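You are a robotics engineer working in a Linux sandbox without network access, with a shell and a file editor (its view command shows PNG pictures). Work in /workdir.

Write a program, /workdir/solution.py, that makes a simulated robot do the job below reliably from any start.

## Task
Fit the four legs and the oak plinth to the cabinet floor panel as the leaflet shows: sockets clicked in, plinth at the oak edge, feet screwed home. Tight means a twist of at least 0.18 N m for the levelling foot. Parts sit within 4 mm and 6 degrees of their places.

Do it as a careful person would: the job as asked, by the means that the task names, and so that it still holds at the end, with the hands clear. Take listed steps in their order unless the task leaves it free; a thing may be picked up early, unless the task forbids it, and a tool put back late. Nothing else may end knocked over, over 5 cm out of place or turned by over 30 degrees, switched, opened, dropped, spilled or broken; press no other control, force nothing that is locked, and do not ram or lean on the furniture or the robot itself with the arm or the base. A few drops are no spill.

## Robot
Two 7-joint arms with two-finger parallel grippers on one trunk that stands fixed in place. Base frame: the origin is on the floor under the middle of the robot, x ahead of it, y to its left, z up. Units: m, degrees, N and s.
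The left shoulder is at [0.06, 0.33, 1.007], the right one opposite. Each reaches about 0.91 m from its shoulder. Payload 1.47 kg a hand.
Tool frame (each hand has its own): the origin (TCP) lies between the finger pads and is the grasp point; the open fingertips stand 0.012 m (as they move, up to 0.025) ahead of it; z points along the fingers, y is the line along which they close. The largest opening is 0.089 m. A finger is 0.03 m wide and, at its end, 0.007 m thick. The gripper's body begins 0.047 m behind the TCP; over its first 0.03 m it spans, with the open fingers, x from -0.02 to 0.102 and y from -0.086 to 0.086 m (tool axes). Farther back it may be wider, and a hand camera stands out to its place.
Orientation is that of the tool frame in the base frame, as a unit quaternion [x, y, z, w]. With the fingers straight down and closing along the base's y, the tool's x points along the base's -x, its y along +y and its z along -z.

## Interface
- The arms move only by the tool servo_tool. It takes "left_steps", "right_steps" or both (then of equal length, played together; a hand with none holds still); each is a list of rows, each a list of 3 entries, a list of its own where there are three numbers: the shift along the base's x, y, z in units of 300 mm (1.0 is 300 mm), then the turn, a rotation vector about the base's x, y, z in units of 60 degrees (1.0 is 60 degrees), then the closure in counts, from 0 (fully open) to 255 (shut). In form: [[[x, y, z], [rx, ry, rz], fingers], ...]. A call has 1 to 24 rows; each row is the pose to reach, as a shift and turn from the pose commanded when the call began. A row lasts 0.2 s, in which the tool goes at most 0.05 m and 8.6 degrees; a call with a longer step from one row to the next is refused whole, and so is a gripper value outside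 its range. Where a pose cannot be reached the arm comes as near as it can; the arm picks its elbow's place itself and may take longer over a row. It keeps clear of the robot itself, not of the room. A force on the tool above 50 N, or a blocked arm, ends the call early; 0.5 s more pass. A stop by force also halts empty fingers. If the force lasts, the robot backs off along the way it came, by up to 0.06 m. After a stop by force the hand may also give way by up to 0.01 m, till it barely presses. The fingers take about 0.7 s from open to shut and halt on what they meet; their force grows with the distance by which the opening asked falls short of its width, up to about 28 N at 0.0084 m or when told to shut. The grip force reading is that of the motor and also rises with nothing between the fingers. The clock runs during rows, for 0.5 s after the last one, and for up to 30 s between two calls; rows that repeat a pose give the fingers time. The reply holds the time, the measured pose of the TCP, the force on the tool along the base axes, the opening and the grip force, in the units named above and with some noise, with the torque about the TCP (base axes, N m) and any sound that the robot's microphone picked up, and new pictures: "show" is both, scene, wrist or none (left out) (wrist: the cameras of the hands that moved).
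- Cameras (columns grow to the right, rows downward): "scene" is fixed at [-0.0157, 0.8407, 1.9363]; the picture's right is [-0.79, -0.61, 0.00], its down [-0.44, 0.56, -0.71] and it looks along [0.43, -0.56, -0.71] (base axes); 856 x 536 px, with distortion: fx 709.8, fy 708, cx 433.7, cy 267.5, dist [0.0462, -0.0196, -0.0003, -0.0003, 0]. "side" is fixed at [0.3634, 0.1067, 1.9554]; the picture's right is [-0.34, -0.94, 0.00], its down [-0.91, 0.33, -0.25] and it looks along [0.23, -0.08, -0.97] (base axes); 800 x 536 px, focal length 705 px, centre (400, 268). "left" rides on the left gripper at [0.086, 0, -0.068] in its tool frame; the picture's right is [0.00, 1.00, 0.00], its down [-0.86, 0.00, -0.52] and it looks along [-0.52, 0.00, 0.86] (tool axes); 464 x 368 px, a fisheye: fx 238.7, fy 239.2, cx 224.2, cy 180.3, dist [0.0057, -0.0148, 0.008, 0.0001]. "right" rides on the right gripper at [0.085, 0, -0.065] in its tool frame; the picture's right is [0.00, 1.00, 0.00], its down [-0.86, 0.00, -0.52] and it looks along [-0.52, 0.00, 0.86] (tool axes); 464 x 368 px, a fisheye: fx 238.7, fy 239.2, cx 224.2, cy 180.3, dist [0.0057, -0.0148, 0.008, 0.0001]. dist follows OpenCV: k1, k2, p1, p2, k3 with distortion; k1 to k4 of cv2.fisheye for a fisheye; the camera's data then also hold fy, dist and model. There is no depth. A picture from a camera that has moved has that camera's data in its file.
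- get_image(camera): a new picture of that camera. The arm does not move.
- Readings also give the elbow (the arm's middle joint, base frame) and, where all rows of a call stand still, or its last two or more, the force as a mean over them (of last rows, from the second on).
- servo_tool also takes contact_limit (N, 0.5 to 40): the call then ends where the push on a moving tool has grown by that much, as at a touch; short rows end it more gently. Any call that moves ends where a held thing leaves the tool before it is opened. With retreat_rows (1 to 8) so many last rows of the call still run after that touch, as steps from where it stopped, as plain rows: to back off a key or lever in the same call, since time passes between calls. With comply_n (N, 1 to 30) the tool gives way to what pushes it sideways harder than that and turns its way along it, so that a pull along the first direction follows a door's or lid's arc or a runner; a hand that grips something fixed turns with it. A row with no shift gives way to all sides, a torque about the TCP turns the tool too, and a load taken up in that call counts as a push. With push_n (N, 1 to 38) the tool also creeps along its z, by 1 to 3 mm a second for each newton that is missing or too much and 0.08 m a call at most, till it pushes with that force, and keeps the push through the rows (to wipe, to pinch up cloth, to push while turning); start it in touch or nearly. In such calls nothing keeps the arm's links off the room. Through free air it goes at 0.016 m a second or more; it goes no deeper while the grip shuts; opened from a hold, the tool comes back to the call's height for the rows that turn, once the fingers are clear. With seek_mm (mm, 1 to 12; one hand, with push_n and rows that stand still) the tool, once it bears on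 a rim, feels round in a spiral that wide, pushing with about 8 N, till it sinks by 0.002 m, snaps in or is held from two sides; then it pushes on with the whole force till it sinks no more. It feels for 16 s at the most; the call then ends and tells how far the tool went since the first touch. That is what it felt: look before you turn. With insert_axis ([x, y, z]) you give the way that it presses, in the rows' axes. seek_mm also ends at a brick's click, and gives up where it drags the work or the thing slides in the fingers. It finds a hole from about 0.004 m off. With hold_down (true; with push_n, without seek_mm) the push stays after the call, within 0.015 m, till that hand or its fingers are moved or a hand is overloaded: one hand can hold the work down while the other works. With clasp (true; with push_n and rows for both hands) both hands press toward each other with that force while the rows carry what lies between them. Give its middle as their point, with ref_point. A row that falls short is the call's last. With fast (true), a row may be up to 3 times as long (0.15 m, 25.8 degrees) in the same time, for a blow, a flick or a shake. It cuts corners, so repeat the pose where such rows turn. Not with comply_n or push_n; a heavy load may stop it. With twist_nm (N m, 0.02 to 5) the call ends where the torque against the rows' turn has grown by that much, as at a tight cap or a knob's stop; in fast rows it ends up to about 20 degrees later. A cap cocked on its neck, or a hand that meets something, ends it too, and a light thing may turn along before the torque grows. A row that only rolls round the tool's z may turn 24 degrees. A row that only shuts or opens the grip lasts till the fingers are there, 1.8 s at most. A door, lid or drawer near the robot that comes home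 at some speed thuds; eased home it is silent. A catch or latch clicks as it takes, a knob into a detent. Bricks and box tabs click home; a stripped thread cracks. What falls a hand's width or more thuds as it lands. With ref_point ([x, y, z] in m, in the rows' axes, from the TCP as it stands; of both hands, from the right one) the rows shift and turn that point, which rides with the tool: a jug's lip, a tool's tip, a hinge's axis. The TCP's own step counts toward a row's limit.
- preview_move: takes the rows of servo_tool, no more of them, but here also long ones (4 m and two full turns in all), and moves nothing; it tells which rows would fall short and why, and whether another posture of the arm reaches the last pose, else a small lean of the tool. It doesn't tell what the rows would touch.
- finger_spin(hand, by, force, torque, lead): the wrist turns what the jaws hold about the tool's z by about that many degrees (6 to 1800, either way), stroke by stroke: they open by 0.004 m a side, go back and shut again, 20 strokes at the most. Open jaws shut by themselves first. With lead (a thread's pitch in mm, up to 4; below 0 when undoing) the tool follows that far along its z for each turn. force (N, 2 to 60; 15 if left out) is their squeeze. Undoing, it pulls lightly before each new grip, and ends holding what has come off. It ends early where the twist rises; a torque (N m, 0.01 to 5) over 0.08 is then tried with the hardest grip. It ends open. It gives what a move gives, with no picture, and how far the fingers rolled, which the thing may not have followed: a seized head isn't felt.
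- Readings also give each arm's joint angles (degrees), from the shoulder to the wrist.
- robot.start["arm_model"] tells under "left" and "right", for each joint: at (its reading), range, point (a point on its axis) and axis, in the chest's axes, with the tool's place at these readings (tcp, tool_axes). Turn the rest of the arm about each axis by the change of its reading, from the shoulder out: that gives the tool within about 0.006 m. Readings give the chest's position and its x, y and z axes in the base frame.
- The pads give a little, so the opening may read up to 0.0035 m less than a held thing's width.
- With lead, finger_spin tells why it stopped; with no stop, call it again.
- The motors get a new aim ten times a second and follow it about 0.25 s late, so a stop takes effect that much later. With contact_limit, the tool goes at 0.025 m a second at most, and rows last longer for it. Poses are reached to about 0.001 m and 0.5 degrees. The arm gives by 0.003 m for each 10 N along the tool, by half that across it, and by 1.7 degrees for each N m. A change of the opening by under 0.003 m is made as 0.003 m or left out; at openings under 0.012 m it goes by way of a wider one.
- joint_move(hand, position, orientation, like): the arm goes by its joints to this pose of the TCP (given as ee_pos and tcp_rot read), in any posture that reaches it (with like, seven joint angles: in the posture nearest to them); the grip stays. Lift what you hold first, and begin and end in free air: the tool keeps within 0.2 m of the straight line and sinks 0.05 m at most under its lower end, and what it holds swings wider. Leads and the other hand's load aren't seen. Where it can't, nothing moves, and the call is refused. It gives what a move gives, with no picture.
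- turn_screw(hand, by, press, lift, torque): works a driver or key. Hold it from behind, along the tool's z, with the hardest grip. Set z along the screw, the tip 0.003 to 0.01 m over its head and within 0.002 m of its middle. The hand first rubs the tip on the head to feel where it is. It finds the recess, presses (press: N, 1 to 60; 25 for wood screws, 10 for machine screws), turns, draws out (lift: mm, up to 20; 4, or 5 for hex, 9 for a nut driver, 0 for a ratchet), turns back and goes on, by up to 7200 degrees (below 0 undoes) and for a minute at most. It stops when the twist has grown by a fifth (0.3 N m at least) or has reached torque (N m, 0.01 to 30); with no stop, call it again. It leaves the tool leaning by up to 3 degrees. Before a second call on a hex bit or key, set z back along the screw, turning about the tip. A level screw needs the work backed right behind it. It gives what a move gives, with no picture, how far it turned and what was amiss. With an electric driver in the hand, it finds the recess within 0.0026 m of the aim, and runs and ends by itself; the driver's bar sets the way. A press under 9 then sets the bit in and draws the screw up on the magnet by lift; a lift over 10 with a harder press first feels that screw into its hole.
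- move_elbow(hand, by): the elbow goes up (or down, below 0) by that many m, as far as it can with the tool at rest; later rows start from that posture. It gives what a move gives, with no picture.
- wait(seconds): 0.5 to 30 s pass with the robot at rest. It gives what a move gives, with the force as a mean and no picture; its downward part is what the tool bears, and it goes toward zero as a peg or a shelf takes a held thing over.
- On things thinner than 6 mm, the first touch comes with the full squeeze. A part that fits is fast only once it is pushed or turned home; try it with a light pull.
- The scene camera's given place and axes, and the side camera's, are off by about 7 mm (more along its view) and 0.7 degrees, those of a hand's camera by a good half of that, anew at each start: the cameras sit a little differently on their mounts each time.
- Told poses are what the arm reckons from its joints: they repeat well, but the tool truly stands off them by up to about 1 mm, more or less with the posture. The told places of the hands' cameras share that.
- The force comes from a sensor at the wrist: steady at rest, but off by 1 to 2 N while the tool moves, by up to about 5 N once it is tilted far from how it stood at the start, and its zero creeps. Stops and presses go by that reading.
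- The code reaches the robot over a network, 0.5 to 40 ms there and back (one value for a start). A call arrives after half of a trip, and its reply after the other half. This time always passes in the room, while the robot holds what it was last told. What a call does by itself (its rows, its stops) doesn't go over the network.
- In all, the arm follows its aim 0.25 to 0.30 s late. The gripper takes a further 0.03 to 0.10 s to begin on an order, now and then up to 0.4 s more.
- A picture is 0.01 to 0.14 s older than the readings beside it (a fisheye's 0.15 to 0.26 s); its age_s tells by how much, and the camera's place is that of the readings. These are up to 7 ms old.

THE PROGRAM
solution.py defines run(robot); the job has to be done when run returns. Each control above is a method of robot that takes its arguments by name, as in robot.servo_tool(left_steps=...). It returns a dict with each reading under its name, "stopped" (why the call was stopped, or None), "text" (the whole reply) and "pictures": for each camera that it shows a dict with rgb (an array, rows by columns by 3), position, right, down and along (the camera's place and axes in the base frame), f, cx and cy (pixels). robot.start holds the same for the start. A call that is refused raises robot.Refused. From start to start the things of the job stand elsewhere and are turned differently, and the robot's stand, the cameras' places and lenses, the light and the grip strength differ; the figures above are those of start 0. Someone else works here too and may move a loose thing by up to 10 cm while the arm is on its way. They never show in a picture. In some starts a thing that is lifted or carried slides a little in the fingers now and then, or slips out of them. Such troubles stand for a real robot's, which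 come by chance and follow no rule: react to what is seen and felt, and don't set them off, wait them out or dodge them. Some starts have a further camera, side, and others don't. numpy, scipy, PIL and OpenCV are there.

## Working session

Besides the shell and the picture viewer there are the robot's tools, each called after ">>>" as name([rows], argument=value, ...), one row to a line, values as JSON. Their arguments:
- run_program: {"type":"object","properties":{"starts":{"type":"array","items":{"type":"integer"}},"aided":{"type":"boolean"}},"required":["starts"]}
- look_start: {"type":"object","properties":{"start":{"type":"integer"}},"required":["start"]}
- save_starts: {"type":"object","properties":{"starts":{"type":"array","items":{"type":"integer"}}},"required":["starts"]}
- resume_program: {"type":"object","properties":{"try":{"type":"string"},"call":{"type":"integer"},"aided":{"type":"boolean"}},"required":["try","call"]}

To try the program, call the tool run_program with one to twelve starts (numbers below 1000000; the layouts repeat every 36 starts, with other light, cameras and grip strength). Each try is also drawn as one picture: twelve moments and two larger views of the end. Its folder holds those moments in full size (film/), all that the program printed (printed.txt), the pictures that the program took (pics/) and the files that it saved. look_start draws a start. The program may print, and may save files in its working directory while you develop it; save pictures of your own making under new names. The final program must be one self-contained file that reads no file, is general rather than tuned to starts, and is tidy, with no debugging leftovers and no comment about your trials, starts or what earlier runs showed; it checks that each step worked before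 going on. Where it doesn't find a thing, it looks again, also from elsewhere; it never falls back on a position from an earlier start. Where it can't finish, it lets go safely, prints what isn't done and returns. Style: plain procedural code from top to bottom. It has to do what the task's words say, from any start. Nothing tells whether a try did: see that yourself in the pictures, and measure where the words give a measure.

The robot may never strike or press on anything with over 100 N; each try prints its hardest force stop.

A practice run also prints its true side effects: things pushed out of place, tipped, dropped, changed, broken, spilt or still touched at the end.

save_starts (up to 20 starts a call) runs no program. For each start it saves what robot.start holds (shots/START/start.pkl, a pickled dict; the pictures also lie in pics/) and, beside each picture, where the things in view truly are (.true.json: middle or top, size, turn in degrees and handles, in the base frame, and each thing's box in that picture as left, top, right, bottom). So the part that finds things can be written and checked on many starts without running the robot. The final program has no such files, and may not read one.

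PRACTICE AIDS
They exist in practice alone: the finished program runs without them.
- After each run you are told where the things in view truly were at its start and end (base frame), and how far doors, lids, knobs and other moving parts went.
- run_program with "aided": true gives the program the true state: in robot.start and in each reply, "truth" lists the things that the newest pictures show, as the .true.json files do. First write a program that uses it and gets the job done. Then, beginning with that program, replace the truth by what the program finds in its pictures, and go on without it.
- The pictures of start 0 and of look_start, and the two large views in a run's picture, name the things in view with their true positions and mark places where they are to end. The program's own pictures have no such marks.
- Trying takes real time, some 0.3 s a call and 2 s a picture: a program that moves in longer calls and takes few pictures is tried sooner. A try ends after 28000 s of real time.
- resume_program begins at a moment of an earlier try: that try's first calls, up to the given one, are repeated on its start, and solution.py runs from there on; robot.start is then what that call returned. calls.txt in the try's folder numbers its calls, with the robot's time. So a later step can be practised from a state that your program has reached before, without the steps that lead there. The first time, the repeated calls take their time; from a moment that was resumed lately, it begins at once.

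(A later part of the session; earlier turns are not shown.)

View /workdir/tmp/m_side0.png

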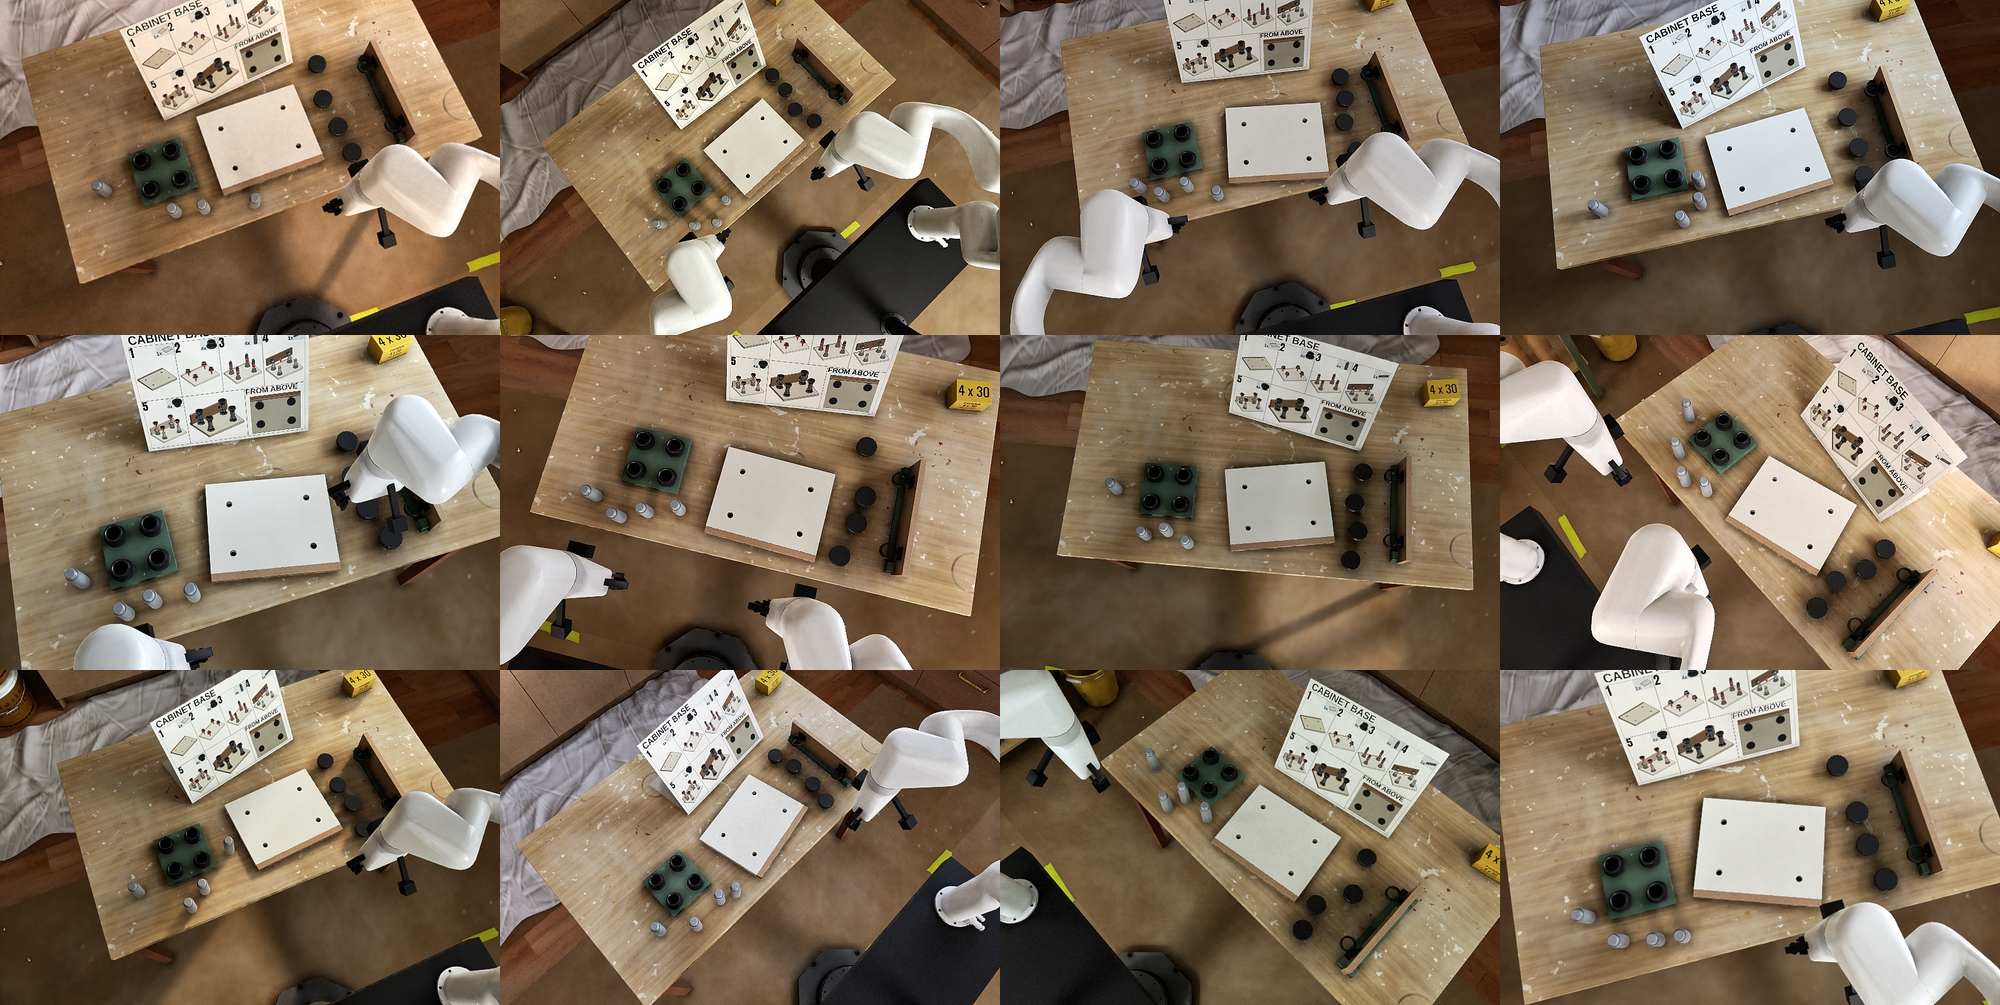

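View /workdir/tmp/m_scene1.png

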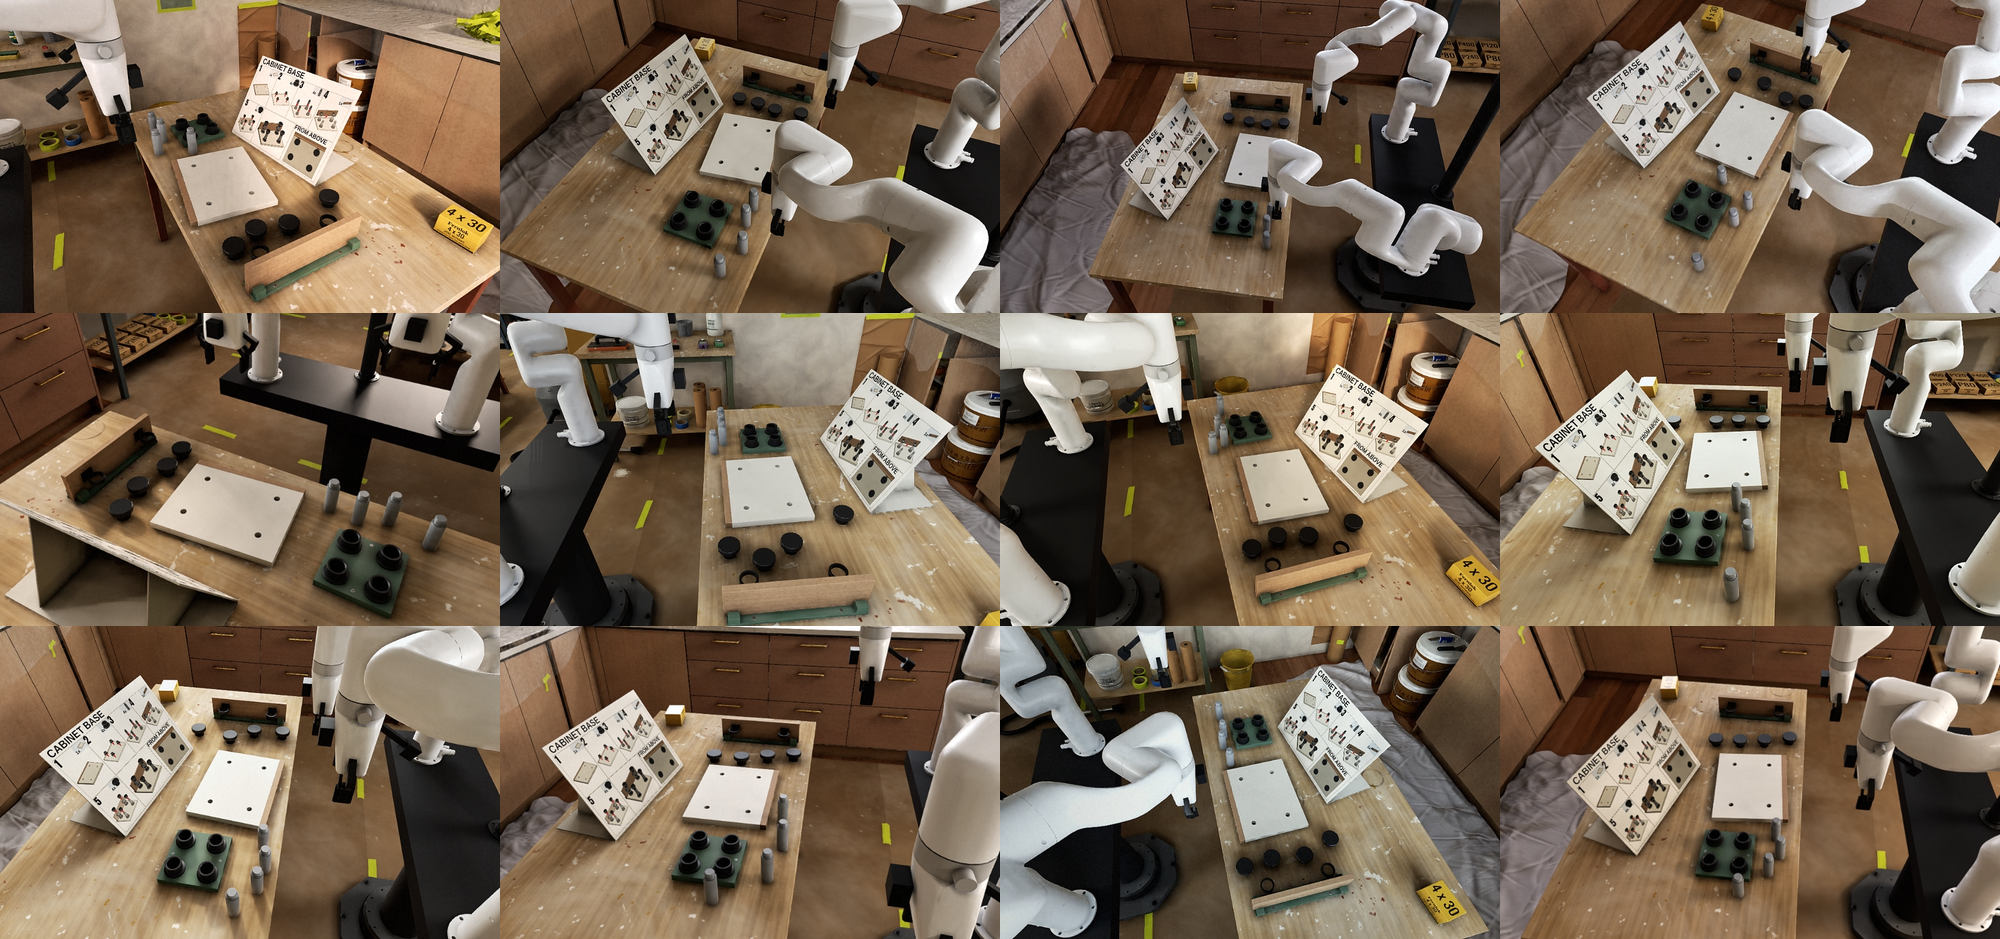

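```bash
cd /workdir; cat > tmp/kin.py <<'E'
import numpy as np, pickle
from scipy.spatial.transform import Rotation as Rot
st=pickle.load(open('/workdir/shots/0/start.pkl','rb'))
def fk(hand,q,model=st['arm_model'],full=False):
    m=model[hand]; R=np.eye(3); t=np.zeros(3); pts=[];axs=[]
    for i in range(7):
        a=np.array(m['axis'][i]); a/=np.linalg.norm(a); p=np.array(m['point'][i])
        pts.append(R@p+t+[0,0,1.007]); axs.append(R@a)
        Ri=Rot.from_rotvec(a*np.radians(q[i]-m['at'][i])).as_matrix()
        t=t+R@(p-Ri@p); R=R@Ri
    P=R@np.array(m['tcp'])+t+[0,0,1.007]; A=R@np.array(m['tool_axes']).T
    return (P,A,pts,axs) if full else (P,A)
if __name__=='__main__':
    np.set_printoptions(precision=4,suppress=True)
    for h in ['left','right']:
        P,A,pts,axs=fk(h,np.zeros(7),full=True)
        print(h,P,A,sep='\n')
        for p,a in zip(pts,axs): print(p,a)
    for s in [1,4,6]:
        s2=pickle.load(open(f'/workdir/shots/{s}/start.pkl','rb'))
        for h in ['left','right']:
            print(s2[h+'_joint angles'],fk(h,s2[h+'_joint angles'])[0]-s2[h+'_ee_pos'])
    for s in range(0,36,3):
        s2=pickle.load(open(f'/workdir/shots/{s}/start.pkl','rb'))
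        p=s2['pictures']['left']; q=s2['pictures']['right']
        print(s,p['rgb'].shape,p['f'],p.get('model'),np.array(p['position'])-s2['left_ee_pos'],p['along'],q['f'],np.array(q['position'])-s2['right_ee_pos'],q['along'],s2['pictures']['scene']['f'],s2['pictures']['scene']['rgb'].shape)
E
python3 tmp/kin.py
```

```text
left
[-0.0411  0.3301  1.8893]
[[-1. -0. -0.]
 [ 0. -1.  0.]
 [-0.  0.  1.]]
[0.06  0.33  1.007] [ 0.  0. -1.]
[0.06  0.33  1.007] [-0.0001  1.      0.    ]
[0.06 0.33 1.3 ] [ 0. -0. -1.]
[0.1125 0.33   1.3   ] [0. 1. 0.]
[0.0349 0.3299 1.6425] [ 0.0001  0.     -1.    ]
[0.0349 0.3299 1.6425] [ 0.  1. -0.]
[-0.0411  0.33    1.7395] [ 0. -0. -1.]
right
[-0.0409 -0.3299  1.8893]
[[-1.     -0.0001  0.    ]
 [ 0.0001 -1.      0.    ]
 [ 0.      0.      1.    ]]
[ 0.06  -0.33   1.007] [0. 0. 1.]
[ 0.06  -0.33   1.007] [-0.0001  1.      0.    ]
[ 0.06 -0.33  1.3 ] [-0.  0.  1.]
[ 0.1125 -0.33    1.3   ] [0. 1. 0.]
[ 0.035  -0.33    1.6426] [0.     0.0001 1.    ]
[ 0.035  -0.33    1.6426] [ 0.0001  1.     -0.    ]
[-0.041  -0.3299  1.7395] [0. 0. 1.]
[77.7, -22.1, -61.8, 119.3, -20.4, 72.6, -156.0] [-0.0001  0.0001  0.0001]
[46.7, -8.6, -17.3, 112.9, -2.6, 75.4, -149.7] [ 0.     -0.0004 -0.0004]
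[38.2, -20.0, -15.2, 121.2, -5.2, 78.0, -155.1] [ 0.0001 -0.0004  0.0004]
[-30.1, 26.2, 50.5, 88.5, -20.6, 75.0, -157.1] [0.0002 0.0009 0.0004]
[-55.4, -15.3, 7.6, 121.3, 2.0, 73.8, 131.3] [-0.0006 -0.0002 -0.0001]
[-16.7, 8.5, -25.0, 88.0, 3.6, 84.3, 138.2] [ 0.0003  0.0001 -0.0001]
0 (368, 464, 3) 238.7 fisheye [-0.0862  0.0003  0.068 ] [ 0.517   0.0009 -0.856 ] 238.7 [-0.085   0.0003  0.0652] [ 0.5175  0.0004 -0.8557] 709.8 (536, 856, 3)
3 (368, 464, 3) 238.7 fisheye [-0.0874  0.      0.0679] [ 0.5182  0.0002 -0.8553] 238.7 [-0.0866  0.0002  0.0677] [ 0.5179 -0.0001 -0.8555] 497.2 (536, 856, 3)
6 (368, 464, 3) 238.7 fisheye [-0.0869 -0.0004  0.0679] [ 0.5181  0.0006 -0.8553] 238.7 [-0.0878  0.0004  0.067 ] [ 0.5185 -0.0015 -0.8551] 709.8 (536, 856, 3)
9 (368, 464, 3) 238.7 fisheye [-0.0865 -0.0004  0.0685] [ 0.5157 -0.0019 -0.8568] 238.7 [-0.0862  0.0002  0.0676] [ 0.5175 -0.0021 -0.8556] 555.3 (536, 856, 3)
12 (368, 464, 3) 238.7 fisheye [-0.0873 -0.0001  0.0678] [ 0.5182  0.0032 -0.8553] 238.7 [-0.0868  0.0001  0.0681] [ 0.5163 -0.0004 -0.8564] 566.4 (536, 856, 3)
15 (368, 464, 3) 238.7 fisheye [-0.086   0.0004  0.068 ] [ 0.5176 -0.0024 -0.8556] 238.7 [-0.0867  0.0001  0.0676] [ 0.5175  0.0003 -0.8557] 709.8 (536, 856, 3)
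18 (368, 464, 3) 238.7 fisheye [-0.0869  0.0004  0.0679] [ 0.516  -0.0009 -0.8565] 238.7 [-0.087   0.0001  0.0682] [ 0.5169 -0.0013 -0.8561] 547.0 (536, 856, 3)
21 (368, 464, 3) 238.7 fisheye [-0.0865 -0.001   0.0682] [ 0.5178  0.0022 -0.8555] 238.7 [-0.0865  0.      0.0681] [ 0.5165  0.0003 -0.8563] 709.8 (536, 856, 3)
24 (368, 464, 3) 238.7 fisheye [-0.0859  0.0002  0.0684] [ 0.5163  0.0012 -0.8564] 238.7 [-0.0865  0.0004  0.068 ] [ 0.5179  0.0029 -0.8555] 709.8 (536, 856, 3)
27 (368, 464, 3) 238.7 fisheye [-0.087   0.0002  0.0683] [ 0.5176 -0.0016 -0.8557] 238.7 [-0.0867 -0.0003  0.0679] [ 0.5176  0.0005 -0.8557] 541.6 (536, 856, 3)
30 (368, 464, 3) 238.7 fisheye [-0.0866  0.0006  0.0679] [ 0.518   0.0006 -0.8554] 238.7 [-0.087   0.0002  0.0679] [ 0.5159  0.0009 -0.8567] 634.5 (536, 856, 3)
33 (368, 464, 3) 238.7 fisheye [-0.0866 -0.0007  0.0682] [ 0.5172  0.0011 -0.8559] 238.7 [-0.0863  0.      0.0679] [ 0.5177  0.0002 -0.8555] 525.5 (536, 856, 3)
```

```bash
cd /workdir; mkdir -p dev; cat > dev/base0.py <<'E'
import numpy as np, pickle, time
from scipy.spatial.transform import Rotation as Rot
np.set_printoptions(precision=4,suppress=True,linewidth=200)
S={}
def toolR(az,tilt=0.0,roll=0.0):
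    a,t=np.radians(az),np.radians(tilt)
    z=np.array([np.sin(t)*np.cos(a),np.sin(t)*np.sin(a),-np.cos(t)])
    x=np.array([np.cos(t)*np.cos(a),np.cos(t)*np.sin(a),np.sin(t)])
    return np.column_stack([x,np.cross(z,x),z])@Rot.from_euler('z',roll,degrees=True).as_matrix()
def pose(h):
    r=S['last']; return np.array(r[h+'_ee_pos']),Rot.from_quat(r[h+'_tcp_rot']).as_matrix()
def rows_to(h,p,R,g,step=0.04,ang=7.5,hold=0):
    p0,R0=pose(h); d=np.array(p)-p0; w=Rot.from_matrix(R@R0.T).as_rotvec(degrees=True)
    n=max(1,int(np.ceil(max(np.linalg.norm(d)/step,np.linalg.norm(w)/ang))))
    rows=[[list(d*k/n/0.3),list(w*k/n/60),int(g)] for k in range(1,n+1)]
    return rows+[rows[-1]]*hold
def note(r,h,tag=''):
    S['last']=r
    print(tag,h,'t=%.1f'%r['time'],np.array(r[h+'_ee_pos']),'F',np.array(r[h+'_wrist_force']),'T',np.array(r[h+'_ft_torque']),'w',r[h+'_grip_width'],r[h+'_grip_force'],'q',r[h+'_joint angles'],'STOP' if r['stopped'] else '',r['stopped'] or '')
    extra=[l for l in r['text'].split('\n') if not l.startswith(('time','left_','right_','chest'))]
    if extra: print('     >>',extra)
    return r
def move(h,p,R=None,g=None,step=0.04,ang=7.5,hold=0,tag='',**kw):
    if R is None: R=pose(h)[1]
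    if g is not None: S[h+'g']=g
    for i in range(6):
        rows=rows_to(h,p,R,S.get(h+'g',0),step,ang,hold)
        r=note(S['robot'].servo_tool(**{h+'_steps':rows[:24]},**kw),h,tag)
        if len(rows)<=24 or r['stopped']: break
    return r
def jmove(h,p,R,like=None):
    kw={} if like is None else {'like':like}
    return note(S['robot'].joint_move(hand=h,position=list(map(float,p)),orientation=list(Rot.from_matrix(R).as_quat()),**kw),h,'jmove')
def snap(cam,name):
    r=S['robot'].get_image(camera=cam)
    pic=dict(r['pictures'][cam])
    if cam in('left','right'):
        rr=r if cam+'_ee_pos' in r else S['last']
        pic['tcp']=rr[cam+'_ee_pos']; pic['quat']=rr[cam+'_tcp_rot']; pic['q']=rr[cam+'_joint angles']
    pic['truth']=r.get('truth')
    pickle.dump(pic,open(f'v_{name}.pkl','wb'))
    return r
E
cat dev/base0.py > solution.py; cat >> solution.py <<'E'
def run(robot):
    S['robot']=robot; S['last']=robot.start
    print(robot.start.get('truth')[:2] if isinstance(robot.start.get('truth'),list) else robot.start.get('truth'))
    jmove('left',[0.55,0.30,1.02],toolR(0,0),[0,10,0,90,0,80,0])
    jmove('right',[0.55,-0.30,1.02],toolR(0,0),[0,10,0,90,0,80,0])
    move('left',[0.66,0.26,1.02],toolR(-5,30),hold=1); r=snap('left','L0'); print(r.keys(), r['text'])
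    move('right',[0.66,-0.30,1.02],toolR(5,30),hold=1); snap('right','R0')
    snap('side','S0'); snap('scene','C0')
    move('left',[0.72,0.26,0.87],toolR(-5,30),hold=1); snap('left','L1')
    move('left',[0.66,0.26,0.87],toolR(-5,0),hold=1); snap('left','L2')
    move('left',[0.66,0.26,0.87],toolR(-5,-20),hold=1); snap('left','L3')
    move('right',[0.62,-0.38,0.87],toolR(5,30),hold=1); snap('right','R1')
    move('right',[0.68,-0.36,0.86],toolR(90,0),hold=1); snap('right','R2')
    move('right',[0.65,-0.30,0.84],toolR(90,-25),hold=1); snap('right','R3')
    move('right',[0.62,-0.28,0.83],toolR(0,-20),hold=1); snap('right','R4')
    move('right',[0.66,-0.10,0.95],toolR(20,30),hold=1); snap('right','R5')
    move('right',[0.84,-0.06,1.05],toolR(20,70),hold=1); snap('right','R6')
    snap('side','S1'); snap('scene','C1')
E
```

```text
(no output)
```

>>> run_program(starts=[0], aided=true)

```text
start 0: the program ran to its end; ended at 30 s after 28 calls; force stops 0; side effects: none; picture: runs/003_start0/film.png
truly, at the start (base frame, m): cabinet floor panel middle [0.721, -0.051, 0.749], turned -90.0 degrees; leg tube middle [0.552, 0.027, 0.787], turned -110.0 degrees; leg tube middle [0.584, 0.162, 0.787], turned -93.0 degrees; leg tube middle [0.601, 0.239, 0.787], turned -71.0 degrees; leg tube middle [0.726, 0.404, 0.787], turned -104.0 degrees; oak plinth middle [0.715, -0.419, 0.788], turned 0.0 degrees; leg socket middle [0.682, 0.283, 0.766], turned -90.0 degrees; levelling foot middle [0.589, -0.277, 0.757], turned -69.0 degrees; leg socket middle [0.682, 0.197, 0.766], turned -90.0 degrees; levelling foot middle [0.673, -0.27, 0.757], turned -103.0 degrees; leg socket middle [0.768, 0.283, 0.766], turned -90.0 degrees; levelling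 foot middle [0.766, -0.262, 0.757], turned -87.0 degrees; leg socket middle [0.768, 0.197, 0.766], turned -90.0 degrees; levelling foot middle [0.874, -0.288, 0.757], turned -106.0 degrees
truly, at the end (base frame, m): cabinet floor panel middle [0.721, -0.051, 0.749], turned -90.0 degrees; leg tube middle [0.552, 0.027, 0.787], turned -110.0 degrees; leg tube middle [0.584, 0.162, 0.787], turned -93.0 degrees; leg tube middle [0.601, 0.239, 0.787], turned -71.0 degrees; leg tube middle [0.726, 0.404, 0.787], turned -104.0 degrees; oak plinth middle [0.715, -0.419, 0.788], turned 0.0 degrees; leg socket middle [0.682, 0.283, 0.766], turned -90.0 degrees; levelling foot middle [0.589, -0.277, 0.757], turned -69.0 degrees; leg socket middle [0.682, 0.197, 0.766], turned -90.0 degrees; levelling foot middle [0.673, -0.27, 0.757], turned -103.0 degrees; leg socket middle [0.768, 0.283, 0.766], turned -90.0 degrees; levelling foot middle [0.766, -0.262, 0.757], turned -87.0 degrees; leg socket middle [0.768, 0.197, 0.766], turned -90.0 degrees; levelling foot middle [0.874, -0.288, 0.757], turned -106.0 degrees; leaflet middle [0.987, -0.01, 0.873], turned -84.0 degrees
.0888 0.1 q [21.4, 2.7, -18.5, 105.1, 1.1, 72.4, 2.6]  
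 left t=8.5 [0.6601 0.26   1.0199] F [-0.8  1.   0.3] T [-0.16 -0.1  -0.07] w 0.0888 0.0 q [-10.1, 5.3, 17.4, 114.0, -4.8, 31.0, 5.5]  
     >> ["left joints allow a turn about the tool's z of: [180.0, -170.0]"]
dict_keys(['stopped', 'text', 'taken', 'truth', 'pictures']) taken
 right t=10.2 [ 0.66   -0.2997  1.0197] F [-0.6  0.1  0.2] T [-0.01 -0.06 -0.03] w 0.0888 0.0 q [20.1, 4.7, -17.8, 114.7, 4.5, 30.9, -5.1]  
     >> ["right joints allow a turn about the tool's z of: [180.0, -170.0]"]
 left t=12.1 [0.7196 0.2594 0.8692] F [-0.7  0.9  0.2] T [-0.13 -0.09 -0.06] w 0.0888 0.1 q [-4.0, 28.3, 10.0, 108.6, -17.1, 13.7, 13.7]  
     >> ["left joints allow a turn about the tool's z of: [220.0, -220.0]"]
 left t=13.8 [0.6597 0.2601 0.871 ] F [-0.2  0.2 -0.2] T [-0.03 -0.01  0.  ] w 0.0888 0.1 q [-5.4, 31.7, 15.0, 90.8, -9.1, 58.7, 7.3]  
     >> ["left joints allow a turn about the tool's z of: [200.0, -180.0]"]
 left t=15.2 [0.6605 0.2602 0.8691] F [ 0.4 -0.7 -0.2] T [ 0.12  0.08 -0.04] w 0.0888 0.0 q [0.3, 54.6, 13.2, 50.2, -8.9, 96.4, 5.5]  
     >> ["left joints allow a turn about the tool's z of: [190.0, -180.0]"]
 right t=16.9 [ 0.6194 -0.3805  0.8702] F [-0.1 -0.2  0. ] T [ 0.03 -0.01  0.01] w 0.0888 0.1 q [5.5, 12.6, -8.2, 130.3, 36.1, 9.1, -41.6]  
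     >> ["right joints allow a turn about the tool's z of: [240.0, -210.0]"]
 right t=20.1 [ 0.6805 -0.3596  0.86  ] F [-0.4  0.1  0.1] T [-0.01 -0.05  0.  ] w 0.0888 0.1 q [1.3, 35.6, -5.3, 85.1, 3.7, 59.8, -94.7]  
     >> ["right joints allow a turn about the tool's z of: [290.0, -90.0]"]
 right t=21.8 [ 0.6505 -0.3     0.8404] F [-0.3 -0.6  0.2] T [ 0.09 -0.04  0.01] w 0.0888 0.0 q [22.5, 35.4, -14.1, 92.2, -19.5, 59.4, -68.4]  
     >> ["right joints allow a turn about the tool's z of: [280.0, -120.0]"]
 right t=25.1 [ 0.6194 -0.2799  0.8302] F [-0.2 -0.3  0.1] T [ 0.05 -0.03 -0.03] w 0.0888 0.1 q [18.8, 44.6, -21.0, 76.1, 14.7, 82.1, -3.7]  
     >> ["right joints allow a turn about the tool's z of: [200.0, -190.0]"]
 right t=27.6 [ 0.6598 -0.0998  0.9494] F [-0.1 -0.2  0.3] T [0.02 0.   0.  ] w 0.0888 0.0 q [36.6, 17.3, -16.2, 111.0, 9.7, 22.3, -5.8]  
     >> ["right joints allow a turn about the tool's z of: [210.0, -210.0]"]
 right t=29.6 [ 0.8408 -0.0605  1.0495] F [-0.6  0.6  0. ] T [-0.04 -0.04 -0.12] w 0.0888 0.1 q [16.1, 43.4, 7.8, 79.1, 16.1, -12.6, -20.3]  
     >> ["right joints allow a turn about the tool's z of: [260.0, -250.0]"]
```

```bash
cd /workdir; ls runs/003_start0 runs/003_start0/*/ | head -70 | tr '\n' ' '; cat > tmp/mont.py <<'E'
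import sys,pickle,numpy as np
from PIL import Image,ImageDraw
def load(f):
    return Image.fromarray(pickle.load(open(f,'rb'))['rgb']) if f.endswith('.pkl') else Image.open(f).convert('RGB')
out,cols,scale=sys.argv[1],int(sys.argv[2]),float(sys.argv[3]); fs=sys.argv[4:]
ims=[load(f) for f in fs]; w=int(max(i.width for i in ims)*scale); h=int(max(i.height for i in ims)*scale)
M=Image.new('RGB',(w*cols,h*((len(ims)+cols-1)//cols)))
for k,i in enumerate(ims):
    i=i.resize((int(i.width*scale),int(i.height*scale)),Image.LANCZOS); ImageDraw.Draw(i).text((3,3),fs[k].split('/')[-1],fill=(255,255,0))
    M.paste(i,((k%cols)*w,(k//cols)*h))
M.save(out)
E
cd runs/003_start0; python3 ../../tmp/mont.py ../../tmp/a.png 2 2 v_L0.pkl v_L1.pkl v_L2.pkl v_L3.pkl;  python3 ../../tmp/mont.py ../../tmp/b.png 2 2 v_R0.pkl v_R1.pkl v_R2.pkl v_R3.pkl; python3 ../../tmp/mont.py ../../tmp/c.png 2 2 v_R4.pkl v_R5.pkl v_R6.pkl
```

```text
runs/003_start0: calls.txt film film.png pics printed.txt solution.py v_C0.pkl v_C1.pkl v_L0.pkl v_L1.pkl v_L2.pkl v_L3.pkl v_R0.pkl v_R1.pkl v_R2.pkl v_R3.pkl v_R4.pkl v_R5.pkl v_R6.pkl v_S0.pkl v_S1.pkl  runs/003_start0/film/: 00_0s.png 01_7s.png 02_7s.png 03_10s.png 04_10s.png 05_17s.png 06_17s.png 07_25s.png 08_25s.png 09_30s.png 10_30s.png 11_30s.png  runs/003_start0/pics/: 000_left.json 000_left.png 000_right.json 000_right.png 000_scene.json 000_scene.png 000_side.json 000_side.png 005_left.json 005_left.png 007_right.json 007_right.png 008_side.json 008_side.png 009_scene.json 009_scene.png 011_left.json 011_left.png 013_left.json 013_left.png 015_left.json 015_left.png 018_right.json 018_right.png 020_right.json 020_right.png 022_right.json 022_right.png 025_right.json 025_right.png 027_right.json 027_right.png 
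```

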